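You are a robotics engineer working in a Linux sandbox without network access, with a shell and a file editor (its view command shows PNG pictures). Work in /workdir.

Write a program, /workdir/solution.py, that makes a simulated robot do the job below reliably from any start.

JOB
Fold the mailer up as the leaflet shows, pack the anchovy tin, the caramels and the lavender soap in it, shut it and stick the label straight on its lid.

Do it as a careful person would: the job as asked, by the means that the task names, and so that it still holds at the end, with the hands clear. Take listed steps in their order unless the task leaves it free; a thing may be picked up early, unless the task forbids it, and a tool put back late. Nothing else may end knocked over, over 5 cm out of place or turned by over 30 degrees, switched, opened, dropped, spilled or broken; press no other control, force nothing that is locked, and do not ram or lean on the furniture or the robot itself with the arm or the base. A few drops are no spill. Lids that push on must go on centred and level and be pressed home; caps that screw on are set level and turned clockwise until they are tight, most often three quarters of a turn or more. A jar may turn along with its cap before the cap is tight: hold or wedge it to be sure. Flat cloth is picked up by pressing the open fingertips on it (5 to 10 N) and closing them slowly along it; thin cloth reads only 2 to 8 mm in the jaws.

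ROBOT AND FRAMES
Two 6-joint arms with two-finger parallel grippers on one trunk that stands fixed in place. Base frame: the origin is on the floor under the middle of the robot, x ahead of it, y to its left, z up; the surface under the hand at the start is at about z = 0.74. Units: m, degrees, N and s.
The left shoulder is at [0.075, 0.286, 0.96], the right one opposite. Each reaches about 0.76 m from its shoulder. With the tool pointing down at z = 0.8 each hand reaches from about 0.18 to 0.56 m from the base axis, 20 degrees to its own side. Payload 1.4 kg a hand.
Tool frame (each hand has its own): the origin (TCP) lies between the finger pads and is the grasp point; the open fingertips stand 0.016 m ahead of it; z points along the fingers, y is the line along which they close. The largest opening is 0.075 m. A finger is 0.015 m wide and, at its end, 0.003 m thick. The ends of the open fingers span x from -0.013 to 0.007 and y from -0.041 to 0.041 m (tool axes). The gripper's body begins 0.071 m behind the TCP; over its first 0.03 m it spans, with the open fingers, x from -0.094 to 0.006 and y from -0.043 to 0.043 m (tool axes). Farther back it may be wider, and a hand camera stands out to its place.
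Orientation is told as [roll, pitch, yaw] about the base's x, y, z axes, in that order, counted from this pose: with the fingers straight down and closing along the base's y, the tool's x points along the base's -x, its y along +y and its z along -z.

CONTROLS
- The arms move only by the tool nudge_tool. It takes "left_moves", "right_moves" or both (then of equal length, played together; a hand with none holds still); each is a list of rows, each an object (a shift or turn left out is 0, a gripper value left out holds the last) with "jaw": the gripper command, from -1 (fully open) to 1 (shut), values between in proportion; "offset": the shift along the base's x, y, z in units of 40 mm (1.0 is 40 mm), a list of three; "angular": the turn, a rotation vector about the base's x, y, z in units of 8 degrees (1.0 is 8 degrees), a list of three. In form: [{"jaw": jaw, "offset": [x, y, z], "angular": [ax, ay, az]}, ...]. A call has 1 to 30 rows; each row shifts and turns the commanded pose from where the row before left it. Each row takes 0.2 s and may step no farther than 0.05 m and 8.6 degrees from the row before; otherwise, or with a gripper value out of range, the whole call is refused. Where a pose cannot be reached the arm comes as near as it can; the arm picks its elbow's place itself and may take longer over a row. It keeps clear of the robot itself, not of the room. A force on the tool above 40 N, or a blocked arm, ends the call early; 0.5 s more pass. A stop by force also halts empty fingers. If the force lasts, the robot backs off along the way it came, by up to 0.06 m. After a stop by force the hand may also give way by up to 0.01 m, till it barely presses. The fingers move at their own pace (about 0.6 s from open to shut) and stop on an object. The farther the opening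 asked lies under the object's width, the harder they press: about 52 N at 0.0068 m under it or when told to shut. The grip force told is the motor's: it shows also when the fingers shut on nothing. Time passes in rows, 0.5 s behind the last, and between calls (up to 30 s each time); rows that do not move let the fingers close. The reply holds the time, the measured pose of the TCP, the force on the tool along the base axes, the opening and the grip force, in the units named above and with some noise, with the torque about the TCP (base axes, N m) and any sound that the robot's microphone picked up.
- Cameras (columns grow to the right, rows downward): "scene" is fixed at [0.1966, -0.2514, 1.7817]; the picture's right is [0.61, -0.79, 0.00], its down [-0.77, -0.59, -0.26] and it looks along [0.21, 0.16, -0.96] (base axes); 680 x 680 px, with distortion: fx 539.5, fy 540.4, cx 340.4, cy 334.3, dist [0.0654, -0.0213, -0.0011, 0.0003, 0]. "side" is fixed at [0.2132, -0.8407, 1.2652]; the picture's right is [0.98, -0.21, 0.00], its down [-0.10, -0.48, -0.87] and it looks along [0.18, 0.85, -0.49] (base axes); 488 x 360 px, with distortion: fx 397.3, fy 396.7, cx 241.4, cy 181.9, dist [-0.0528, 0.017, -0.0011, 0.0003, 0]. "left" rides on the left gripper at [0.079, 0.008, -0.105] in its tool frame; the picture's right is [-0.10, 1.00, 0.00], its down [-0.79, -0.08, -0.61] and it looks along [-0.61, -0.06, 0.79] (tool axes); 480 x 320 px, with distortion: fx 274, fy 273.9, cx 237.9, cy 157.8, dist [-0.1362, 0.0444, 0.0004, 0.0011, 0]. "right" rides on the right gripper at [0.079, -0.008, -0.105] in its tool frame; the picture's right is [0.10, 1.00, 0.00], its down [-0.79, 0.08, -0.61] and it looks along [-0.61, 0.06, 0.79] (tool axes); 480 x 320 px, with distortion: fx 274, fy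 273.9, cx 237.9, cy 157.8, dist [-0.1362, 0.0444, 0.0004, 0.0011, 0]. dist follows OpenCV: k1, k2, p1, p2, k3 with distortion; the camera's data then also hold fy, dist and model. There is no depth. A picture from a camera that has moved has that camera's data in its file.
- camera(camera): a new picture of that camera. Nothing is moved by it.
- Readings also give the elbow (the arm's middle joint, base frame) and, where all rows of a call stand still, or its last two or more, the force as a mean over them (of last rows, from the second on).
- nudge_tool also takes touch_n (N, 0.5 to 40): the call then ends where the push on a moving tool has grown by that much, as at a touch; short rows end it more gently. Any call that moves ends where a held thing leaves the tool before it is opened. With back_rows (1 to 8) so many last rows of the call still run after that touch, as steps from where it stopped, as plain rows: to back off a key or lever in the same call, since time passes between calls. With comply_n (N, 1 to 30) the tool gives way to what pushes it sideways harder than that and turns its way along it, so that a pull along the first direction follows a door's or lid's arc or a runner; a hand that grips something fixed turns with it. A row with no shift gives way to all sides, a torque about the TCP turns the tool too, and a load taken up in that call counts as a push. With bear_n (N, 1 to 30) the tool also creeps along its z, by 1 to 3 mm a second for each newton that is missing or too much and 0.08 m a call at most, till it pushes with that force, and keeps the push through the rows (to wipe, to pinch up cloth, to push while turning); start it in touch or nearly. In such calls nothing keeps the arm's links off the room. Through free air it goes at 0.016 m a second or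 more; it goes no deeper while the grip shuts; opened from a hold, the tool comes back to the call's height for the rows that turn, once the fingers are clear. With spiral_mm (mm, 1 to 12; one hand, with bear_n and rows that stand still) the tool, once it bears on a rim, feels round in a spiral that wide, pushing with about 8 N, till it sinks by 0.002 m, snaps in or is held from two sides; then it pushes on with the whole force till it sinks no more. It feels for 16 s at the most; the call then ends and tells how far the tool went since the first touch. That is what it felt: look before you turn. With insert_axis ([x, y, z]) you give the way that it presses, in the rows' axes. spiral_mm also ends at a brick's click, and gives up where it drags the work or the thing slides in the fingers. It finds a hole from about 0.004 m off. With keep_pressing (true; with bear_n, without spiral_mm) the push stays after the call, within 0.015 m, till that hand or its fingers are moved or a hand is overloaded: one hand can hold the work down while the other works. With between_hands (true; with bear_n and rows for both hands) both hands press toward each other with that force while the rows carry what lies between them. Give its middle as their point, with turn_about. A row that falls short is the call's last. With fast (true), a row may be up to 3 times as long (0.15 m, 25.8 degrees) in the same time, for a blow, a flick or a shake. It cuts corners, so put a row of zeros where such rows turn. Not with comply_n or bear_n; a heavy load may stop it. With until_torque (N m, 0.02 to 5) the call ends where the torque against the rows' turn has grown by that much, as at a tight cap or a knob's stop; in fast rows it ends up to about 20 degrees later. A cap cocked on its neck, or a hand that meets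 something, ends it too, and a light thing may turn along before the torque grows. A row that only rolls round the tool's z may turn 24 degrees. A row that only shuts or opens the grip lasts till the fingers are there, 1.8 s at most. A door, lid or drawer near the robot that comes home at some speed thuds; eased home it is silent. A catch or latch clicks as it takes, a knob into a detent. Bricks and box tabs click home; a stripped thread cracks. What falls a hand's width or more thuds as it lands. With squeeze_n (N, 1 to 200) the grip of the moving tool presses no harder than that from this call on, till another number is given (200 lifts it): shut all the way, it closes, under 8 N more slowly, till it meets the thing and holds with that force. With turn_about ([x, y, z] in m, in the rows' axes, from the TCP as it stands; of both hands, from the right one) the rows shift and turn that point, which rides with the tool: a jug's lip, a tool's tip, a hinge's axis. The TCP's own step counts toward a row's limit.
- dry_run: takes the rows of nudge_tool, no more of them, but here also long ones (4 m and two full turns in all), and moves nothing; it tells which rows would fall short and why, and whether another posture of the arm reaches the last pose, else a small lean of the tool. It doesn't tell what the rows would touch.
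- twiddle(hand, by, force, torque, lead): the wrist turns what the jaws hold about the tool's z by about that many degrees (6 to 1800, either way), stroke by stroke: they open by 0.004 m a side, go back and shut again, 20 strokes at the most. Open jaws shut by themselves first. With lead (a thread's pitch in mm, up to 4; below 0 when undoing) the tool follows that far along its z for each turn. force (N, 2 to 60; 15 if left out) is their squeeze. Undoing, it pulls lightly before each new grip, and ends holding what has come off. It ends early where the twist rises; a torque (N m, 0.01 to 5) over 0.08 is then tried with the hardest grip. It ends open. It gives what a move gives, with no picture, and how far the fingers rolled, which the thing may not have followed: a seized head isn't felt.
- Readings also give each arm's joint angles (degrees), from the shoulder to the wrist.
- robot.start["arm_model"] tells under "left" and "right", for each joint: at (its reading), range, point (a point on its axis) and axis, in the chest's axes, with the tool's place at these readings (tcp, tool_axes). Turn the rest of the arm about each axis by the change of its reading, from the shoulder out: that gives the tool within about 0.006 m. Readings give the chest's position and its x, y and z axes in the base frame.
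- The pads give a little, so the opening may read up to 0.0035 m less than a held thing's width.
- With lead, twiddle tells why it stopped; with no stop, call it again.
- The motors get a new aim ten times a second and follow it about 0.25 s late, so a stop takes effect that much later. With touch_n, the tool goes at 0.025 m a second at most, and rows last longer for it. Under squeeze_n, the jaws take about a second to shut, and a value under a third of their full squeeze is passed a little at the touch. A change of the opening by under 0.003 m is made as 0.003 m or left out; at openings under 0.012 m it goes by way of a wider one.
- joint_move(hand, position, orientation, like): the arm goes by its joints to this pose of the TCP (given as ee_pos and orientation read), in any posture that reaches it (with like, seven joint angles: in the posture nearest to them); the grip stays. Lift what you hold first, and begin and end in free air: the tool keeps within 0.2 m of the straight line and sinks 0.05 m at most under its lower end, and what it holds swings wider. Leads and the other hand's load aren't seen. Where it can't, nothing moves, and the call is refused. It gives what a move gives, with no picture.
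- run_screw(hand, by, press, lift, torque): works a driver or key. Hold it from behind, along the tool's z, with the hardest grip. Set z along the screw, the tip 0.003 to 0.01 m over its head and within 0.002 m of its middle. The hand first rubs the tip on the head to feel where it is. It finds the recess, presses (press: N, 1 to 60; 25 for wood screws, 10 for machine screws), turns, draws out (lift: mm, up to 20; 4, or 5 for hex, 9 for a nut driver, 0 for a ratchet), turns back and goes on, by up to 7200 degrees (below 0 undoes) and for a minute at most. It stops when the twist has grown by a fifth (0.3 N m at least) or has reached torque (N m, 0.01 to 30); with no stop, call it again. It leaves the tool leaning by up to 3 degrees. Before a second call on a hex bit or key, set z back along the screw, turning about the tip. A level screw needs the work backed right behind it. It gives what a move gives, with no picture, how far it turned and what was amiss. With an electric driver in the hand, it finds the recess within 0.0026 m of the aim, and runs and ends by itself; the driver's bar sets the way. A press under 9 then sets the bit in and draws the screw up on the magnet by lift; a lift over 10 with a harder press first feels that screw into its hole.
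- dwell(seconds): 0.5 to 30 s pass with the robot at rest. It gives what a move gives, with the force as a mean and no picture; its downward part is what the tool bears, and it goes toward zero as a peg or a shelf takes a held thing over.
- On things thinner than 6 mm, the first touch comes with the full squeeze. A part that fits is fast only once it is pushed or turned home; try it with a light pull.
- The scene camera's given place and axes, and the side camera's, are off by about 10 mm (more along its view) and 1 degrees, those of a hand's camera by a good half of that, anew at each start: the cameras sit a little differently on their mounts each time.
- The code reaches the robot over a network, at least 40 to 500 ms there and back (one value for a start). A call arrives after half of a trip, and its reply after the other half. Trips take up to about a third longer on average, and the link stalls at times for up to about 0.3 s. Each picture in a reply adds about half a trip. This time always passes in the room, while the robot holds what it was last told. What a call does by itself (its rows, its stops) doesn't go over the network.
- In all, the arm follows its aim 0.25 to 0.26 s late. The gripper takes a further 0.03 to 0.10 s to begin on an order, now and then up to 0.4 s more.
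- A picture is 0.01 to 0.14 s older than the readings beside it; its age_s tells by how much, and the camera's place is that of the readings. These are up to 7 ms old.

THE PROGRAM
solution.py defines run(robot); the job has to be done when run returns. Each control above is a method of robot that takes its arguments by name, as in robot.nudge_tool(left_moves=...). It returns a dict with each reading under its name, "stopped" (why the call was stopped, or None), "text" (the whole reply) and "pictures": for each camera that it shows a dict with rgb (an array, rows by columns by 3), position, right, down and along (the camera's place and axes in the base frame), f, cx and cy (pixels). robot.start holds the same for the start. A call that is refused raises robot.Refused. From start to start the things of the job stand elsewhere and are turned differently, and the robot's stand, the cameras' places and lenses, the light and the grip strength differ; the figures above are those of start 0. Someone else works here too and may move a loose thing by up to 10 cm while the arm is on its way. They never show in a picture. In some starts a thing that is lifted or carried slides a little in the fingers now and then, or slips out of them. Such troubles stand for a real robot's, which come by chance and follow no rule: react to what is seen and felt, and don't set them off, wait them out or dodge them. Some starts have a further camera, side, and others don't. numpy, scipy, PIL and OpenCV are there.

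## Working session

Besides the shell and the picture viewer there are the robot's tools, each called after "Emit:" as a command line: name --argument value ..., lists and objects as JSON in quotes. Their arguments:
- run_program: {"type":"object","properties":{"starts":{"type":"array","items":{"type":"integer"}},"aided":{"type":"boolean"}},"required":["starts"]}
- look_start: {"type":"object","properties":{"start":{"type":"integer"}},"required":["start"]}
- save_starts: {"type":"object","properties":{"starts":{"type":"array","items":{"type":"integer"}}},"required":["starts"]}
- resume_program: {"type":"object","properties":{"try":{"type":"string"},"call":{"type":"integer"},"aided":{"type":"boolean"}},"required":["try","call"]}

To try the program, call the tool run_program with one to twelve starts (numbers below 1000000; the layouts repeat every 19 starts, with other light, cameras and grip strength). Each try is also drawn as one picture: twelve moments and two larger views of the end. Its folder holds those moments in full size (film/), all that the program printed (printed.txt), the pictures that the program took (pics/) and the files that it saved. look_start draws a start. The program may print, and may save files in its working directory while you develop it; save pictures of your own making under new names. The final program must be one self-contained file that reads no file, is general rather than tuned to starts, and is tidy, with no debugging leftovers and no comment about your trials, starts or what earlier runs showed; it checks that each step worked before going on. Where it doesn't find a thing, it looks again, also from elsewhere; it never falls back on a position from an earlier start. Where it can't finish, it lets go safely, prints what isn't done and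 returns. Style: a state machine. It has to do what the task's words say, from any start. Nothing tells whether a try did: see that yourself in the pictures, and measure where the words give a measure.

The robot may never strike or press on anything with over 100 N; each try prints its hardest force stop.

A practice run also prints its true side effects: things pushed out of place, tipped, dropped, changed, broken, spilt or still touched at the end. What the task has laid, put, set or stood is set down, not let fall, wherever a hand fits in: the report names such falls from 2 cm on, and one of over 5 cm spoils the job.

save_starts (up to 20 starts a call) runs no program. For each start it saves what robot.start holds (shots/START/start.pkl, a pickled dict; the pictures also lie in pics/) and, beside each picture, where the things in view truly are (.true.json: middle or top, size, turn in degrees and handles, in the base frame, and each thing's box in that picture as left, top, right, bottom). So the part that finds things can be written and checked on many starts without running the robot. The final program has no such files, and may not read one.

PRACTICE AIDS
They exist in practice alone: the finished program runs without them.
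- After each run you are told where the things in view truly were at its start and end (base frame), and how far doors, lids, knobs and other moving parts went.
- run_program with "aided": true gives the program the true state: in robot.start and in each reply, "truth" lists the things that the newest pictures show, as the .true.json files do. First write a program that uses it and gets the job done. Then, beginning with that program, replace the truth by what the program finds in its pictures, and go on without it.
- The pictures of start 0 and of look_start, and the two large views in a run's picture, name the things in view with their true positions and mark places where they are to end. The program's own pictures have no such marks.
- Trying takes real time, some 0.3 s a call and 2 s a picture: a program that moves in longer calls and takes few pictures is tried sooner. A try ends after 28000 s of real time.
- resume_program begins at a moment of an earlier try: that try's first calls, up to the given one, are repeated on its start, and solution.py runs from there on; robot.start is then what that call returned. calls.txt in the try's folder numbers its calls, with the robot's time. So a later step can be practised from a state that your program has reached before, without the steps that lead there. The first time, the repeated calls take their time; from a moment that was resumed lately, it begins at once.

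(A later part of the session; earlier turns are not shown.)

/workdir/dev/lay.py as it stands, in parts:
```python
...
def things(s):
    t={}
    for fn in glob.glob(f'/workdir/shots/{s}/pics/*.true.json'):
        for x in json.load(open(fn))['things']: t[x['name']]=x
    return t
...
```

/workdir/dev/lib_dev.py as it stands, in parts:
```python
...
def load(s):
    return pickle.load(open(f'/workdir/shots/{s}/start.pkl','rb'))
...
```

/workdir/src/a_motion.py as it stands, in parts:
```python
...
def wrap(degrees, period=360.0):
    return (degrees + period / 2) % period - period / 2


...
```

View /workdir/start0/pics/000_scene.png

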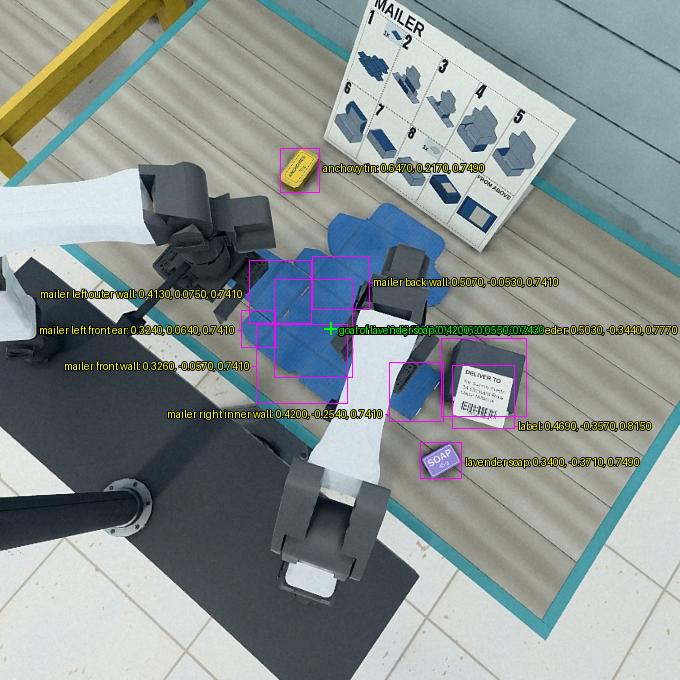

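```bash
cd /workdir; cat dev/vis0.py dev/cal5.py dev/lay.py dev/lay2.py dev/check.py dev/dry.py; ls runs | tail -5; ls runs/067_start5 runs/067_start5/pics | head -40; du -sh runs; df -h /workdir | tail -1
```

```text
import numpy as np, cv2
from kin import *
from scipy.ndimage import map_coordinates
def camT(cam):
    R=np.array([cam['right'],cam['down'],cam['along']],float).T
    return pose(cam['position'],Rot.from_matrix(R).as_matrix())
def lens(cam,q):
    x=q[...,0]/q[...,2];y=q[...,1]/q[...,2]
    k1,k2,p1,p2,k3=cam['dist']
    r2=x*x+y*y;g=1+k1*r2+k2*r2*r2+k3*r2**3
    xd=x*g+2*p1*x*y+p2*(r2+2*x*x);yd=y*g+p1*(r2+2*y*y)+2*p2*x*y
    return np.stack([cam['f']*xd+cam['cx'],cam['fy']*yd+cam['cy']],-1)
def projT(cam,T,P): return lens(cam,(P-T[:3,3])@T[:3,:3])
HALF=[(0.011,-0.1208),(0.095,-0.1208),(0.095,-0.119),(0.1225,-0.1178),(0.148,-0.1035),(0.148,-0.0598),(0.1603,-0.0598),(0.1603,-0.056),(0.227,-0.053),
      (0.227,0.053),(0.1603,0.056),(0.1603,0.0598),(0.148,0.0598),(0.148,0.1035),(0.1225,0.1178),(0.098,0.119),(0.100,0.128),(0.112,0.1368),(0.14,0.1735),(0.14,0.2105),(0.0875,0.2295),(0.0875,0.237),(0.0815,0.237),(0.0815,0.274),(0.077,0.286),(0.062,0.2928),(0,0.2928)]
def outline(step=0.004):
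    pts=np.array(HALF+[(-u,v) for u,v in HALF[::-1]]);P=[];N=[]
    for a,b in zip(pts[:-1],pts[1:]):
        L=np.linalg.norm(b-a)
        if L<0.02: continue
        d=(b-a)/L
        for s in np.arange(0.004,L-0.003,step):
            p=a+d*s
            if abs(p[0])>0.229 and 0.016<abs(p[1])<0.045: continue
            P.append(p);N.append([d[1],-d[0]])
    return np.array(P),np.array(N)
def edges(cam,T,rng):
    """T: camera in blank frame (z=0 table)."""
    P,N=outline();rgb=cam['rgb'].astype(np.float32)+4
    facing=((T[:2,3]-P)*N).sum(1)>0
    P3=np.c_[P,np.where(facing,0.0,0.0028)];N3=np.c_[N,0*N[:,0]]
    q=(P3-T[:3,3])@T[:3,:3]
    ok=(q[:,2]>0.03)&(np.hypot(q[:,0],q[:,1])<1.35*q[:,2])
    P3=P3[ok];N3=N3[ok]
    uv=projT(cam,T,P3);t=projT(cam,T,P3+0.001*np.cross([0,0,1],N3))-uv
    n=np.c_[t[:,1],-t[:,0]];n/=np.linalg.norm(n,axis=1)[:,None]
    n*=np.sign(((projT(cam,T,P3+0.001*N3)-uv)*n).sum(1))[:,None]
    s=np.arange(-rng-6,rng+6.1,0.5)
    S=uv[:,None]+s[None,:,None]*n[:,None]
    prof=cv2.remap(rgb,S[...,0].astype(np.float32),S[...,1].astype(np.float32),cv2.INTER_LINEAR,borderMode=cv2.BORDER_CONSTANT,borderValue=(1,1,1))
    R=prof[...,0];blue=(prof[...,2]-R)/prof.sum(-1)
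    g=(R[:,14:-10]-R[:,10:-14])
    good=(blue[:,:-24]>0.15)&(prof[:,:-24,2]>60)&(blue[:,24:]<0.1)&(R[:,24:]>70)&(R[:,24:]>1.4*R[:,:-24])
    g=np.where(good,g,0);k=g.argmax(1);i=np.arange(len(k))
    ok=(g[i,k]>8)&(k>0)&(k<g.shape[1]-1)
    k=np.clip(k,1,g.shape[1]-2);G=R[:,14:-10]-R[:,10:-14]
    a,b,c=G[i,k-1],G[i,k],G[i,k+1];off=np.clip(0.5*(a-c)/np.minimum(a-2*b+c,-1e-3),-1,1)
    d=s[12:-12][k]+0.5*off
    return P3[ok],(uv+d[:,None]*n)[ok],n[ok]
def move(T,x): return pose(T[:3,3]+x[:3],rotv(x[3:])@T[:3,:3])
def fit(cam,T,ranges=(35,30,20,12,6,3,3)):
    from scipy.optimize import least_squares
    T0=T
    for rng in ranges:
        P,uv,n=edges(cam,T,rng)
        if len(P)<20: return T,0,9
        f=lambda x:np.r_[((projT(cam,move(T,x),P)-uv)*n).sum(1),diff(move(T,x),T0)/[.01,.01,.01,.06,.06,.06]*max(rng/3,.5)]
        r=least_squares(f,np.zeros(6),loss='cauchy',f_scale=max(rng/5,0.5),x_scale=[.01]*3+[.03]*3)
        T=move(T,r.x)
    e=r.fun[:-6]
    return T,int((abs(e)<1).sum()),np.median(abs(e))
def rect(cam,T,res=0.00025,z=0.0028,u=(-0.25,0.25),v=(-0.14,0.31)):
    V,U=np.meshgrid(np.arange(v[1],v[0],-res),np.arange(u[0],u[1],res),indexing='ij')
    q=(np.stack([U,V,U*0+z],-1)-T[:3,3])@T[:3,:3]
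    uv=lens(cam,q).astype(np.float32)
    ok=(q[...,2]>0.02)&(np.hypot(q[...,0],q[...,1])<1.35*q[...,2])
    uv[~ok]=-10
    return cv2.remap(cam['rgb'],uv[...,0],uv[...,1],cv2.INTER_CUBIC),np.linalg.norm(q,axis=-1)
def blankT(m): return pose([m['centre'][0],m['centre'][1],0.74],rotv([0,0,np.radians(m['yaw'])]))
def find_tip(cam,uv0,rad=38):
    rgb=cv2.GaussianBlur(cam['rgb'].astype(np.float32),(0,0),0.7)
    k=4;x0,y0=int(uv0[0])-rad,int(uv0[1])-rad
    win=rgb[y0:y0+2*rad+30,x0:x0+2*rad].max(-1)
    win=cv2.resize(win,None,fx=k,fy=k,interpolation=cv2.INTER_LINEAR)
    dark=np.percentile(win[-20*k:],15);light=np.percentile(win[:rad*k],50)
    m=(win<(dark+light)/2).astype(np.uint8)
    m=cv2.morphologyEx(m,cv2.MORPH_OPEN,cv2.getStructuringElement(cv2.MORPH_ELLIPSE,(13,13)))
    n,lab,st,_=cv2.connectedComponentsWithStats(m)
    if n<2: return None
    i=1+st[1:,4].argmax();ys,xs=np.nonzero(lab==i);top=ys.min()
    if top<4: return None
    band=ys<top+3*k
    return np.array([x0+(xs[band].mean()+.5)/k-.5,y0+top/k-.5])
from devrun import *
import vis0, rig
from sol import *
st,log=pickle.load(open('/workdir/runs/004_start5/log.pkl','rb'))
out=pickle.load(open('/tmp/fits.pkl','rb'))
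B=vis0.blankT({'centre':[0.387,-0.059],'yaw':-102.3})
res={}
for h in HANDS:
    arm=Arm(h,st);D=[];K=rig.Kin(st['arm_model'][h])
    for L,c,T,n,e in out:
        if c!=h or L['n']==47: continue
        cam=L['r']['pictures'][c];P_,uv,n_=vis0.edges(cam,T,3)
        r=((vis0.projT(cam,T,P_)-uv)*n_).sum(1);ok=abs(r)<1.2
        arm.read(L['last']);q=arm.q;qc,_=K.ik(L['cmd'][h],q)
        D.append(dict(cam=cam,P=P_[ok],uv=uv[ok],n=n_[ok],q=q,X=inverse(arm.read_pose)@vis0.camT(cam),g=arm.weight(q),play=np.tanh((qc-q)/0.005)))
    cam=st['pictures'][h];X=D[0]['X'];tips=np.array([[0.0065,-0.039,0.016],[0.0065,0.039,0.016]])
    tuv=np.array([vis0.find_tip(cam,vis0.projT(cam,X,t)) for t in tips])
    def f(y):
        x=y*ERROR_SIZES;M=frame(x[30:33],turn(x[33:36]))
        return np.concatenate([((vis0.projT(d['cam'],inverse(B)@arm.true_pose(x,d['q'],d['g'],d['play'])@d['X']@M,d['P'])-d['uv'])*d['n']).sum(1)/5 for d in D]+[y,(vis0.projT(cam,X@M,tips)-tuv).ravel()/0.7])
    r=least_squares(f,np.zeros(36));res[h]=r.x*ERROR_SIZES
    print(h,'rms',5*r.fun[:-40].std(),'tips',r.fun[-4:]*.7);print(r.x.reshape(6,6))
pickle.dump(res,open('cal5.pkl','wb'))
from aid import *
import json,cv2
def things(s):
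    t={}
    for fn in glob.glob(f'/workdir/shots/{s}/pics/*.true.json'):
        for x in json.load(open(fn))['things']: t[x['name']]=x
    return t
if __name__=='__main__':
    ims=[];k=240
    for s in range(19):
        t=things(s);im=np.full((250,340,3),255,np.uint8);px=lambda P:np.int32(np.c_[170-P[:,1]*k,262-P[:,0]*k])
        m=t['mailer'];B=on_table(*m['centre'][:2],m['yaw']+90)
        for n,p in PANELS.items():
            cv2.fillPoly(im,[px(place(B,np.c_[p[3],0*p[3][:,0]]))],(255,170,120) if n in('lid','tuck') else (255,200,170))
            cv2.polylines(im,[px(place(on_table(.38,0,0),np.c_[p[3],0*p[3][:,0]]))],True,(170,170,170))
        o=[]
        for n,x in t.items():
            if n.startswith('mailer') or 'size' not in x: continue
            a,b=np.array(x['size'][:2])/2;T=on_table(*x['centre'][:2],x['yaw'])
            if n=='label': a=b=.042
            cv2.fillPoly(im,[px(place(T,[[a,b,0],[a,-b,0],[-a,-b,0],[-a,b,0]]))],{'anch':(0,200,230),'cara':(0,0,220),'lave':(200,0,160),'labe':(90,90,90) if 'feeder' in n else (0,200,0)}.get(n[:4],(0,0,0)))
            o.append(f"{n[:4] if 'feed' not in n else 'feed'} {x['centre'][0]:.2f} {x['centre'][1]:.2f} {x['yaw']:.0f} r{np.hypot(x['centre'][0]-.075,abs(x['centre'][1])-.286):.2f}")
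        for sg in(1,-1): cv2.circle(im,tuple(px(np.array([[.075,.286*sg]]))[0].tolist()),int(.5*k),(200,220,200))
        cv2.putText(im,str(s),(4,18),0,.6,(0,0,0),2);cv2.rectangle(im,(0,0),(339,249),(0,0,0));ims.append(im);print(s,' | '.join(sorted(o)))
    ims.append(ims[0]*0)
    cv2.imwrite('/workdir/pics/m.png',np.vstack([np.hstack(ims[i:i+4]) for i in range(0,20,4)]))
from lay import *
import vis0
def ortho(cam,res=0.004,z=0.74):
    X,Y=np.meshgrid(np.arange(1.0,0.1,-res),np.arange(0.72,-0.66,-res),indexing='ij')
    uv=vis0.projT(cam,vis0.camT(cam),np.stack([X,Y,X*0+z],-1)).astype(np.float32)
    return cv2.remap(cam['rgb'][...,::-1].copy(),uv[...,0],uv[...,1],cv2.INTER_AREA)
if __name__=='__main__':
    ims=[]
    for s in range(19):
        st=pickle.load(open(f'/workdir/shots/{s}/start.pkl','rb'));im=ortho(st['pictures']['scene']);px=lambda P:np.int32(np.c_[(0.72-P[:,1])/.004,(1-P[:,0])/.004])
        for n,p in PANELS.items(): cv2.polylines(im,[px(place(on_table(.38,0,0),np.c_[p[3],0*p[3][:,0]]))],True,(0,0,255))
        cv2.putText(im,str(s),(4,18),0,.6,(0,0,255),2);ims.append(im)
    ims.append(ims[0]*0)
    cv2.imwrite('/workdir/pics/m.png',np.vstack([np.hstack(ims[i:i+4]) for i in range(0,20,4)]))
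"""Offline clearance checks."""
from devrun import *
from sol import *
_st=pickle.load(open('/workdir/shots/5/start.pkl','rb'))
ARM={h:Arm(h,_st) for h in HANDS}
SEED={'right':np.radians([30,35,85,45,90,20]),'left':np.radians([-30,35,85,45,90,-20])}
def frames(arm,q):
    T,p,a=arm.chain(q)
    d=p[3]-p[2];d=d-a[3]*(d@a[3]);d=turn(a[3]*np.arctan2(0.06,0.245))@unit(d)
    return np.array([frame(p[3],np.c_[d,a[3],np.cross(d,a[3])]),frame(p[3],np.c_[-a[4],a[3],np.cross(-a[4],a[3])]),frame(p[5],np.c_[-a[4],np.cross(a[5],-a[4]),a[5]]),T])
def _model():
    M=[('fore',0,x,0,.007,.05,0,0) for x in (-.2,-.165,-.125,-.085,-.045)]+[('elbow',0,-.25,0,-.044,.066,0,0),('j4',1,-.036,0,.027,.047,0,0),('j5',1,.07,0,-.067,.031,0,0),('rail',3,-.1,.034,-.099,.013,1,0),('l4',1,.045,0,-.03,.035,0,0)]
    M+=[('j4',1,0,.012,0,.033,1,0),('l4',1,.03,0,-.04,.03,0,0),('j5',1,.04,0,-.074,.033,0,0),('l5',2,0,0,-.03,.03,0,0),('wrist',3,-.044,0,-.14,.031,0,0),('wrist',3,-.044,0,-.11,.031,0,0)]
    M+=[('body',3,x,y,-.086,.015,1,0) for x in (-.08,-.056,-.032,-.009) for y in (.01,.029)]+[('rail',3,-.085,.035,-.105,.016,1,0),('rail',3,-.044,.04,-.1,.014,1,0)]
    M+=[('cam',3,.088,0,-.115,.025,0,0),('stalk',3,.04,0,-.125,.012,0,0)]
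    for z,t in ((-.06,.024),(-.045,.017),(-.03,.011),(-.018,.008),(-.008,.006),(0.002,.0045),(.010,.0035)):
        r=max(t/2,.003);back=np.interp(z,[-.058,-.03,.016],[-.094,-.047,-.005])+r*1.3
        for x in np.linspace(.007-r,min(back,.007-r),int((.007-back)/max(1.5*r,.008))+2): M.append(('finger' if z<-.01 else 'tip',3,x,t-r,z,r,1,1))
    M+=[(m[0],m[1],m[2],-m[3],m[4],m[5],m[6],-m[7]) for m in M if m[6]]
    return np.array([m[0] for m in M]),np.array([m[1:] for m in M])
NAME,MOD=_model();RAD=MOD[:,4];LINK=MOD[:,0].astype(int)
def spheres(h,q,opening):
    F=frames(ARM[h],q)[LINK];p=MOD[:,1:4].copy();p[:,1]+=MOD[:,6]*opening/2
    return np.einsum('nij,nj->ni',F[:,:3,:3],p)+F[:,:3,3]
def body(S):
    e=np.stack([S[:,0]-0.16,np.maximum(S[:,2]-0.865,0.79-S[:,2])],-1)
    d=np.linalg.norm(np.maximum(e,0),axis=-1)+np.minimum(e.max(-1),0)
    sh=np.linalg.norm(np.c_[S[:,0]-0.065,abs(S[:,1])-0.3,np.maximum(S[:,2]-0.96,0)],axis=1)-0.055
    return np.minimum(d,sh)-RAD
def poly_dist(P,poly):
    a=poly;b=np.roll(poly,-1,0);d=b-a;v=P[:,None,:2]-a
    t=np.clip((v*d).sum(-1)/(d*d).sum(-1),0,1);e=np.linalg.norm(v-t[...,None]*d,axis=-1).min(1)
    c=((a[:,1]>P[:,1,None])!=(b[:,1]>P[:,1,None]))&(v[...,0]<d[:,0]*v[...,1]/np.where(d[:,1]==0,1e-9,d[:,1]))
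    return np.hypot(np.where(c.sum(1)%2,0,e),P[:,2]-CARD/2)-CARD/2
def panel_gaps(S,B,angles):
    T=folded(angles);return {n:poly_dist(place(inverse(B@T[n]),S),PANELS[n][3])-RAD for n in PANELS}
def clear(B,angles,poses,openings=None,touch=None,seeds=None,push=None):
    """poses: hand -> pose in the box frame. Returns dict of margins (mm / deg) with names."""
    out={};S={};C={}
    for h,P in poses.items():
        q=ARM[h].solve(B@P,(seeds or SEED)[h]);room=ARM[h].room(q)
        out[h[0]+' room']=(room,'' if q is None else 'j%d'%np.minimum(q-ARM[h].limits[:,0],ARM[h].limits[:,1]-q).argmin())
        if q is None: continue
        if seeds: seeds[h]=q
        S[h]=spheres(h,q,(openings or {}).get(h,0));qc=q+ARM[h].levers(q).T@(B[:3,:3]@np.array((push or {}).get(h,[0,0,0.])))/STIFFNESS;C[h]=spheres(h,qc,(openings or {}).get(h,0));b=np.minimum(body(S[h]),body(C[h]));out[h[0]+' room']=(min(room,ARM[h].room(qc)+5),out[h[0]+' room'][1]);out[h[0]+' robot']=(b.min()*1e3,NAME[b.argmin()])
        t=np.where(MOD[:,3]*(LINK==3)+(LINK!=3)*-1>-0.035,1,S[h][:,2]-TABLE-RAD);out[h[0]+' table']=(t.min()*1e3,NAME[t.argmin()])
        best=(999,'')
        for n,d in panel_gaps(S[h],B,angles).items():
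            if n in (touch or {}).get(h,()): d=np.where((NAME=='tip')|(NAME=='finger'),1,d)
            elif abs(folded(angles)[n][2,2]-1)<1e-6 and abs(folded(angles)[n][2,3])<1e-6: continue
            best=min(best,(d.min()*1e3,f'{NAME[d.argmin()]}/{n}'))
        out[h[0]+' card']=best
    if len(S)==2:
        d=np.min([np.linalg.norm(X['left'][:,None]-Y['right'][None],axis=-1) for X in (S,C) for Y in (S,C)],0)-RAD[:,None]-RAD;a,b=np.unravel_index(d.argmin(),d.shape)
        out['hands']=(d.min()*1e3,f'{NAME[a]}/{NAME[b]}')
    return out
def report(title,frames_):
    """frames_: list of clear() results; prints the worst of each."""
    worst={}
    for k,f in enumerate(frames_):
        for n,(v,w) in f.items():
            if n not in worst or v<worst[n][0]: worst[n]=(v,w,k)
    print(title,'|',' | '.join(f'{n} {v:.0f} {w}@{k}' for n,(v,w,k) in worst.items() if v<(25 if 'room' in n or 'table' in n else 40)))
"""Runs Folder moves offline and reports the least clearances, line by line of the source."""
from check import *
import inspect,copy
class Dry(Hands):
    def __init__(s,f=None):
        s.arms={h:copy.deepcopy(ARM[h]) for h in HANDS};s.log={};s.f=f;s.reply={'left_grip_force':0,'right_grip_force':0};s.heard='';s.jaw={h:0.075 for h in HANDS};s.things=[]
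        for h in HANDS:
            a=s.arms[h];a.q=a.solve(tip_at([0.33,SIDE[h]*0.25,TABLE+0.12],aim(0,5,0)),SEED[h]);a.read_pose=a.chain(a.q)[0];a.restart()
    def call(s,*a,**k): return {'stopped':None,'text':''}
    def send(s,*a,**k): pass
    def picture(s,c): pass
    def settle(s,*a,**k): pass
    def anchor(s,*a,**k): pass
    def grip(s,hand,jaw,**k): s.jaw[hand]=s[hand].opening=(1-jaw)/2*0.075
    def follow(s,paths,jaws=None,rest=0,pushes=None,**k):
        st=[x for x in inspect.stack(0)[1:] if x.function not in ('go','press','<module>')]
        where='/'.join(f'{x.function}:{x.lineno}' if i==0 else x.function for i,x in enumerate(st[::-1]) if '/src/' in x.filename or True)
        st=[x for x in st[::-1] if '/src/' in x.filename];where='/'.join(f'{x.function}:{x.lineno}' for x in st[:1])+''.join('/'+x.function for x in st[1:2])
        for h,j in (jaws or {}).items():
            if j is not None: s.grip(h,np.mean(j))
        n=max(len(p) for p in paths.values());P={}
        for h,p in paths.items():
            u=(pushes or {}).get(h);u=np.zeros(3) if u is None else np.asarray(u,float);P[h]=u if u.ndim==2 else np.linspace(s[h].push,u,len(p)+1)[1:]
        for k in range(n):
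            for h,p in paths.items():
                if k<len(p):
                    a=s[h];q=a.solve(p[k],a.goal_q);a.goal=p[k];a.push=P[h][k]
                    if q is not None and a.room(q)>-15: a.goal_q=a.q=q
                    else: s.note(where,h[0]+' room',-90,'')
            s.check(where,paths)
    def note(s,where,k,v,w):
        d=s.log.setdefault(where,{})
        if k not in d or v<d[k][0]: d[k]=(v,w)
    def check(s,where,moving):
        f=s.f;S={};C={};B=f.box@(inverse(folded(f.angles)['back']) if f.lifted else np.eye(4));F=folded(f.angles)
        for h in HANDS:
            a=s[h];q=a.q;qc=q+a.levers(q).T@a.push/STIFFNESS;S[h]=spheres(h,q,s.jaw[h]);C[h]=spheres(h,qc,s.jaw[h])
            if h in moving:
                s.note(where,h[0]+' room',min(a.room(q),a.room(qc)+5),'j%d'%np.minimum(q-a.limits[:,0],a.limits[:,1]-q).argmin())
                b=np.minimum(body(S[h]),body(C[h]));s.note(where,h[0]+' robot',b.min()*1e3,NAME[b.argmin()])
                t=np.where((NAME=='tip')|(NAME=='finger'),1,S[h][:,2]-TABLE-RAD);s.note(where,h[0]+' table',t.min()*1e3,NAME[t.argmin()])
            for n,d in panel_gaps(S[h],B,f.angles).items():
                T=B@F[n]
                if abs(T[2,2]-1)<1e-6 and abs(T[2,3]-TABLE)<1e-6: continue
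                for kind,m in (('card',NAME!='tip'),('tip',NAME=='tip')):
                    e=np.where(m,d,1);s.note(where,f'{h[0]} {kind}',e.min()*1e3,f'{NAME[e.argmin()]}/{n}')
        d=np.min([np.linalg.norm(X['left'][:,None]-Y['right'][None],axis=-1) for X in (S,C) for Y in (S,C)],0)-RAD[:,None]-RAD;a,b=np.unravel_index(d.argmin(),d.shape)
        s.note(where,'hands',d.min()*1e3,f'{NAME[a]}/{NAME[b]}')
    def report(s,lim=dict(room=12,robot=25,table=24,card=8,hands=30,tip=-99)):
        seen=set()
        for w,d in s.log.items():
            t=[f'{k} {v:.0f} {n}' for k,(v,n) in d.items() if v<lim[k.split()[-1]]];t=[x for x in t if x not in seen];seen|=set(t)
            if t: print(' ',w,'|',' | '.join(t))
        s.log={}
def dry(x,y,yaw,angles=None):
    hs=Dry();f=hs.f=TOP()(hs);f.box=on_table(x,y,yaw);f.angles=dict(angles or {});print('box',x,y,yaw);return f,hs
063_start5
064_start5
065_start5
066_start5
067_start5
runs/067_start5:
calls.txt
ctx_800.pkl
ctx_814.pkl
film
film.png
log.pkl
pics
printed.txt
solution.py

runs/067_start5/pics:
880_right.json
880_right.png
885_side.json
885_side.png
887_side.json
887_side.png
888_right.json
888_right.png
890_side.json
890_side.png
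891_right.json
891_right.png
893_side.json
893_side.png
894_right.json
894_right.png
896_side.json
896_side.png
897_right.json
897_right.png
899_side.json
899_side.png
900_right.json
900_right.png
904_side.json
904_side.png
905_right.json
905_right.png
740M	runs
/dev/vda        252G  2.3G   79G   3% /
```

```bash
cd /workdir/dev; python lay2.py; cp ../pics/m.png ../pics/lay2.png; python lay.py > /tmp/lay.txt; cp ../pics/m.png ../pics/lay.png; python - <<'E'
from lay import *
for s in range(19):
    t=things(s);m=t['mailer']
    print(s,'box %.3f %.3f %.0f'%(*m['centre'][:2],wrap(m['yaw']+90)),'|',' | '.join('%s %.2f %.2f %.0f'%(n[:4] if 'feed' not in n else 'feed',*t[n]['centre'][:2],t[n]['yaw']) for n in ('anchovy tin','caramels','lavender soap','label','label feeder') if n in t))
print(things(0).keys())
E
```

```text
0 box 0.416 -0.055 1 | anch 0.65 0.22 6 | cara 0.36 0.35 -70 | lave 0.34 -0.37 -23 | labe 0.47 -0.36 -68 | feed 0.50 -0.34 -68
1 box 0.272 0.178 -14 | anch 0.46 0.40 -3 | cara 0.50 0.55 -111 | lave 0.34 -0.11 -152 | labe 0.46 -0.12 -120
2 box 0.342 0.137 36 | anch 0.64 0.30 -92 | cara 0.46 0.47 -97 | lave 0.39 -0.25 -18 | labe 0.55 -0.22 -113
3 box 0.393 -0.038 149 | anch 0.45 0.21 57 | cara 0.24 0.25 161 | lave 0.43 -0.36 -96 | labe 0.52 -0.38 -102
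4 box 0.262 0.040 -9 | anch 0.20 0.46 -31 | cara 0.39 0.37 9 | lave 0.27 -0.29 42 | labe 0.39 -0.26 -83
5 box 0.387 -0.059 -12 | anch 0.39 0.27 -74 | cara 0.61 0.20 107 | lave 0.33 -0.37 77 | labe 0.45 -0.42 -95
6 box 0.464 0.114 6 | anch 0.45 0.55 -162 | cara 0.61 0.44 95 | lave 0.48 -0.25 53 | labe 0.62 -0.15 -84
7 box 0.379 0.076 -3 | anch 0.38 0.38 27 | cara 0.59 0.33 -65 | lave 0.61 -0.12 -94 | labe 0.43 -0.22 -64 | feed 0.47 -0.20 -64
8 box 0.411 0.067 -28 | anch 0.38 0.45 -127 | cara 0.61 0.41 38 | lave 0.34 -0.29 137 | labe 0.56 -0.23 -103
9 box 0.382 0.047 -26 | anch 0.40 0.31 29 | cara 0.63 0.18 17 | lave 0.36 -0.42 20 | labe 0.63 -0.28 -65
10 box 0.378 0.157 3 | anch 0.54 0.41 -138 | cara 0.53 0.60 34 | lave 0.45 -0.16 96 | labe 0.57 -0.07 -104
11 box 0.373 0.103 52 | anch 0.47 0.58 -140 | cara 0.28 0.36 105 | lave 0.43 -0.34 -38 | labe 0.63 -0.21 -119
12 box 0.383 0.053 -15 | anch 0.53 0.31 -177 | cara 0.35 0.40 -127 | lave 0.48 -0.26 84 | labe 0.67 -0.27 -121
13 box 0.410 0.092 126 | anch 0.36 0.46 150 | cara 0.49 0.48 135 | lave 0.27 -0.13 137 | labe 0.58 -0.14 -89
14 box 0.396 0.079 -17 | anch 0.44 0.37 -145 | cara 0.60 0.28 106 | lave 0.35 -0.24 -80 | labe 0.59 -0.28 -95
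15 box 0.464 0.012 -96 | anch 0.53 0.34 -155 | cara 0.36 0.21 62 | lave 0.45 -0.35 -161 | labe 0.59 -0.38 -88
16 box 0.417 0.116 66 | anch 0.56 0.55 -89 | cara 0.39 0.49 142 | lave 0.48 -0.26 -167 | labe 0.59 -0.25 -77
17 box 0.382 -0.047 37 | anch 0.43 0.35 74 | cara 0.31 0.27 -127 | lave 0.62 -0.25 -39 | labe 0.49 -0.43 -110
18 box 0.396 0.134 -10 | anch 0.51 0.40 10 | cara 0.60 0.29 163 | lave 0.65 -0.12 -95 | labe 0.40 -0.26 -75 | feed 0.44 -0.25 -75
dict_keys(['mailer', 'anchovy tin', 'mailer inside', 'caramels', 'lavender soap', 'label', 'mailer right front ear', 'mailer right outer wall', 'mailer right wall top', 'mailer right inner wall', 'mailer front wall', 'mailer right back ear', 'mailer left front ear', 'label feeder', 'mailer back wall', 'mailer left outer wall'])
```

View /workdir/pics/lay2.png

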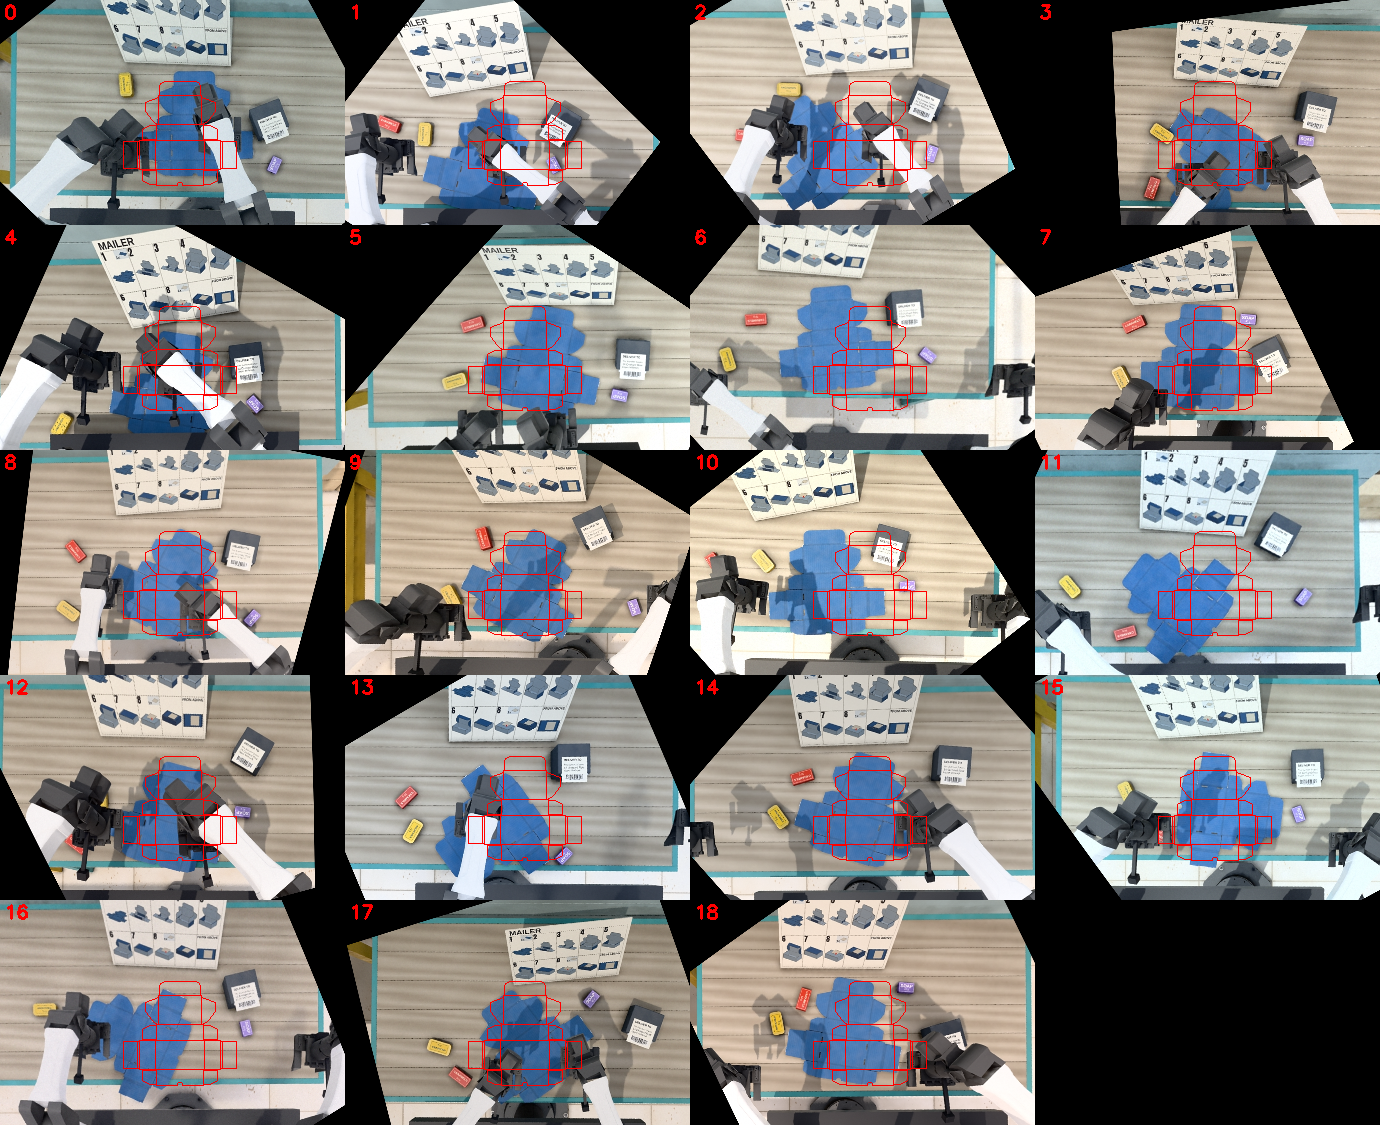

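```bash
cd /workdir; for r in 030 032 033 036 049 058 061 064; do echo $r $(ls runs/${r}_start5/pics/*.png | xargs -n1 basename | sed 's/.png//' | tr '\n' ' '); done; cat dev/crop.py; head -3 runs/058_start5/calls.txt; tail -3 runs/067_start5/calls.txt; stat -c '%y %n' runs/06[3-7]*/solution.py runs/06[3-7]*/film.png
```

```text
030 000_left 000_right 000_scene 000_side
032 039_scene 040_side 048_scene 049_side 074_scene 075_side 117_scene 118_side 144_scene 145_side 172_scene 173_side 204_scene 205_side
033 210_side 216_scene 217_side 218_left 219_right 257_scene 258_side 295_scene 296_side 333_scene 334_side 371_scene 372_side
036 406_side 420_scene 421_side 434_scene 435_side 438_scene 439_side
049 469_scene 470_side
058 573_side 588_scene 589_side 609_scene 610_side 620_scene 621_side 622_left 642_scene 643_side 663_scene 664_side
061 669_side 711_side 712_scene 717_scene 718_side 751_side 752_scene 763_scene 764_side 780_side 781_scene 785_scene 786_side 798_scene 799_side 809_scene 810_side 817_scene 818_side
064 766_side 787_side 788_scene 798_scene 799_side 820_side 821_scene 822_scene 823_side 830_scene 831_side 833_scene 834_side
import sys,glob,cv2,numpy as np
run,cam,x0,y0,x1,y1,k,cols=sys.argv[1],sys.argv[2],*map(int,sys.argv[3:9])
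fs=sorted(glob.glob(glob.glob(f'/workdir/runs/{int(run):03d}_*')[0]+f'/pics/*_{cam}.png'));ims=[]
for f in fs:
    im=cv2.resize(cv2.imread(f)[y0:y1,x0:x1],None,fx=k,fy=k,interpolation=cv2.INTER_CUBIC);cv2.putText(im,f[-len(cam)-8:-len(cam)-5],(3,16),0,.55,(0,0,255),2);ims.append(im)
while len(ims)%cols: ims.append(ims[0]*0)
cv2.imwrite('/workdir/pics/m.png',np.vstack([np.hstack(ims[i:i+cols]) for i in range(0,len(ims),cols)]))
1 1.7 s nudge_tool
2 3.4 s nudge_tool
3 5.2 s nudge_tool
812 1416.0 s nudge_tool
813 1416.2 s camera
814 1416.6 s camera
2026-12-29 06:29:58.319022842 +0000 runs/063_start5/solution.py
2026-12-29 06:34:47.539080573 +0000 runs/064_start5/solution.py
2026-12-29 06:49:56.772680299 +0000 runs/065_start5/solution.py
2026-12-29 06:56:32.345589281 +0000 runs/066_start5/solution.py
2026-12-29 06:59:46.786425531 +0000 runs/067_start5/solution.py
1970-01-01 00:00:00.000000000 +0000 runs/063_start5/film.png
1970-01-01 00:00:00.000000000 +0000 runs/064_start5/film.png
1970-01-01 00:00:00.000000000 +0000 runs/065_start5/film.png
1970-01-01 00:00:00.000000000 +0000 runs/066_start5/film.png
1970-01-01 00:00:00.000000000 +0000 runs/067_start5/film.png
```

```bash
cd /workdir; python - <<'E'
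import cv2,numpy as np,json,glob
def crop(fn,P=(0.42,0.0,0.78),r=0.26,size=440):
    c=json.load(open(fn.replace('.png','.json')));im=cv2.imread(fn)
    if 'scene' in fn or 'side' in fn:
        R=np.array([c['right'],c['down'],c['along']]);q=R@(np.array(P)-c['position']);u=c['f']*q[0]/q[2]+c['cx'];v=c['f']*q[1]/q[2]+c['cy'];k=c['f']*r/q[2]
        M=np.array([[size/2/k,0,size/2-u*size/2/k],[0,size/2/k,165-v*size/2/k]]);return cv2.warpAffine(im,M,(size,330),flags=cv2.INTER_CUBIC)
    return cv2.resize(im,(size,330))
L=['033_start5/pics/216_scene','033_start5/pics/217_side','033_start5/pics/218_left','033_start5/pics/219_right','033_start5/pics/371_scene','036_start5/pics/406_side','058_start5/pics/620_scene','058_start5/pics/622_left','061_start5/pics/817_scene']
ims=[crop('runs/'+l+'.png') for l in L]
cv2.imwrite('pics/m.png',np.vstack([np.hstack(ims[i:i+3]) for i in range(0,9,3)]))
E
```

```text
(no output)
```

View /workdir/pics/m.png

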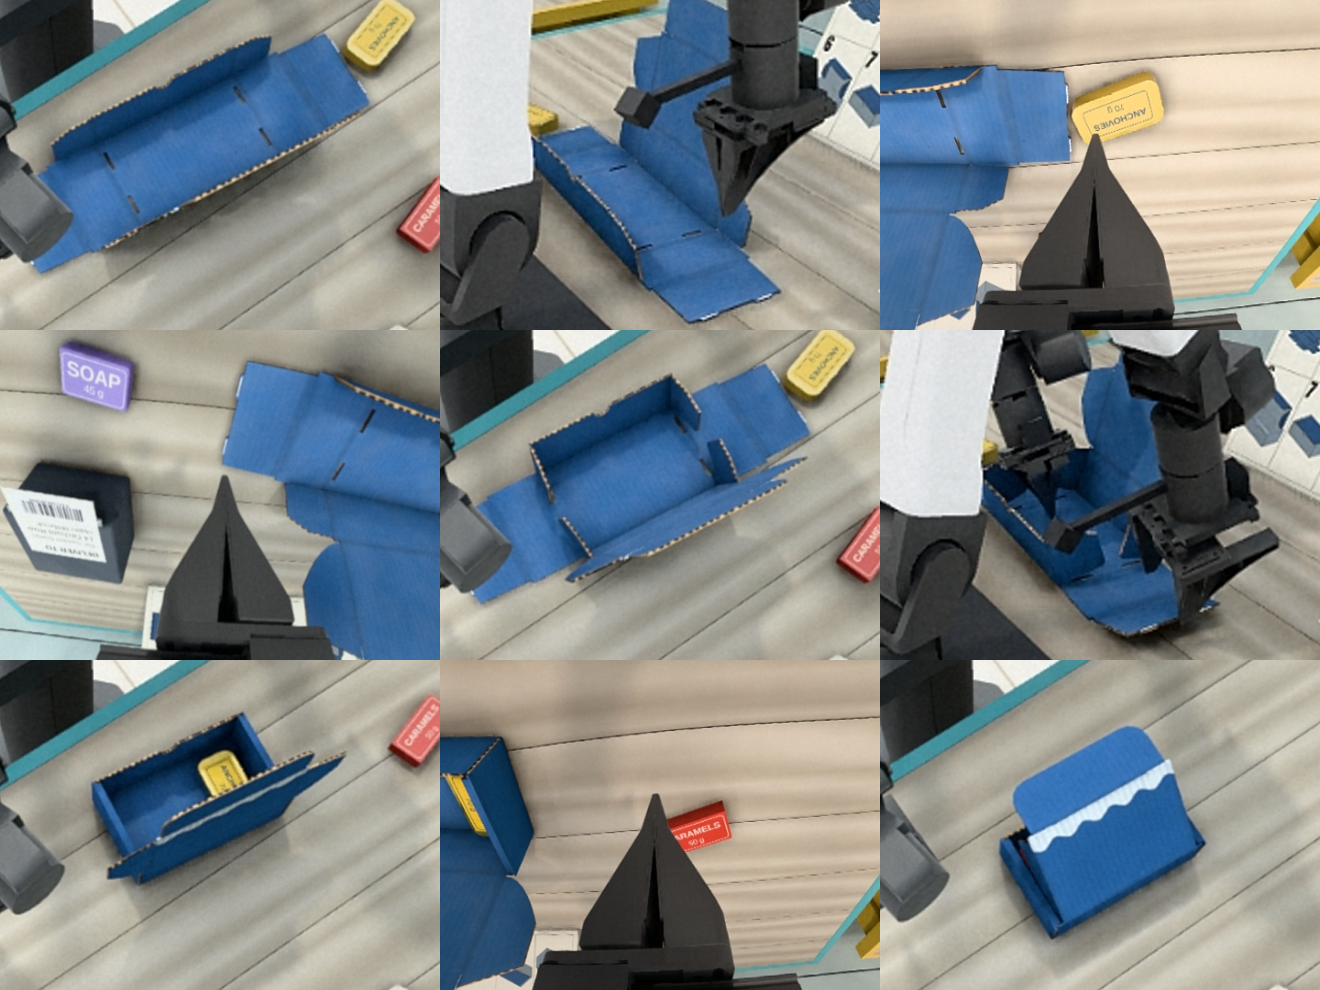

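```bash
cd /workdir; ls runs/004_start5/pics | grep png | tr '\n' ' '; python - <<'E'
import cv2,numpy as np
def z(fn,x,y,w=110,h=80,k=4):
    im=cv2.imread('runs/'+fn+'.png')[y:y+h,x:x+w];F=np.clip((im[...,0].astype(int)-im[...,2])*1.3+60,0,255).astype(np.uint8)
    return np.vstack([cv2.resize(a,None,fx=k,fy=k,interpolation=cv2.INTER_NEAREST) for a in (im,cv2.cvtColor(F,cv2.COLOR_GRAY2BGR))])
cv2.imwrite('pics/m.png',np.hstack([z('033_start5/pics/218_left',110,55),z('033_start5/pics/219_right',230,70),z('058_start5/pics/622_left',0,70)]))
E
```

```text
000_left.png 000_right.png 000_scene.png 000_side.png 003_scene.png 005_left.png 008_left.png 010_left.png 013_left.png 016_left.png 019_left.png 021_left.png 024_left.png 026_left.png 030_left.png 032_left.png 035_left.png 037_left.png 039_left.png 043_left.png 045_left.png 048_left.png 050_left.png 052_left.png 056_left.png 058_left.png 061_left.png 063_left.png 066_left.png 069_left.png 072_left.png 074_left.png 078_right.png 081_right.png 083_right.png 086_right.png 089_right.png 092_right.png 094_right.png 096_right.png 099_right.png 102_right.png 105_right.png 107_right.png 109_right.png 112_right.png 115_right.png 118_right.png 120_right.png 122_right.png 125_right.png 128_right.png 130_right.png 133_right.png 135_right.png 137_right.png 141_right.png 143_right.png 145_right.png 
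```

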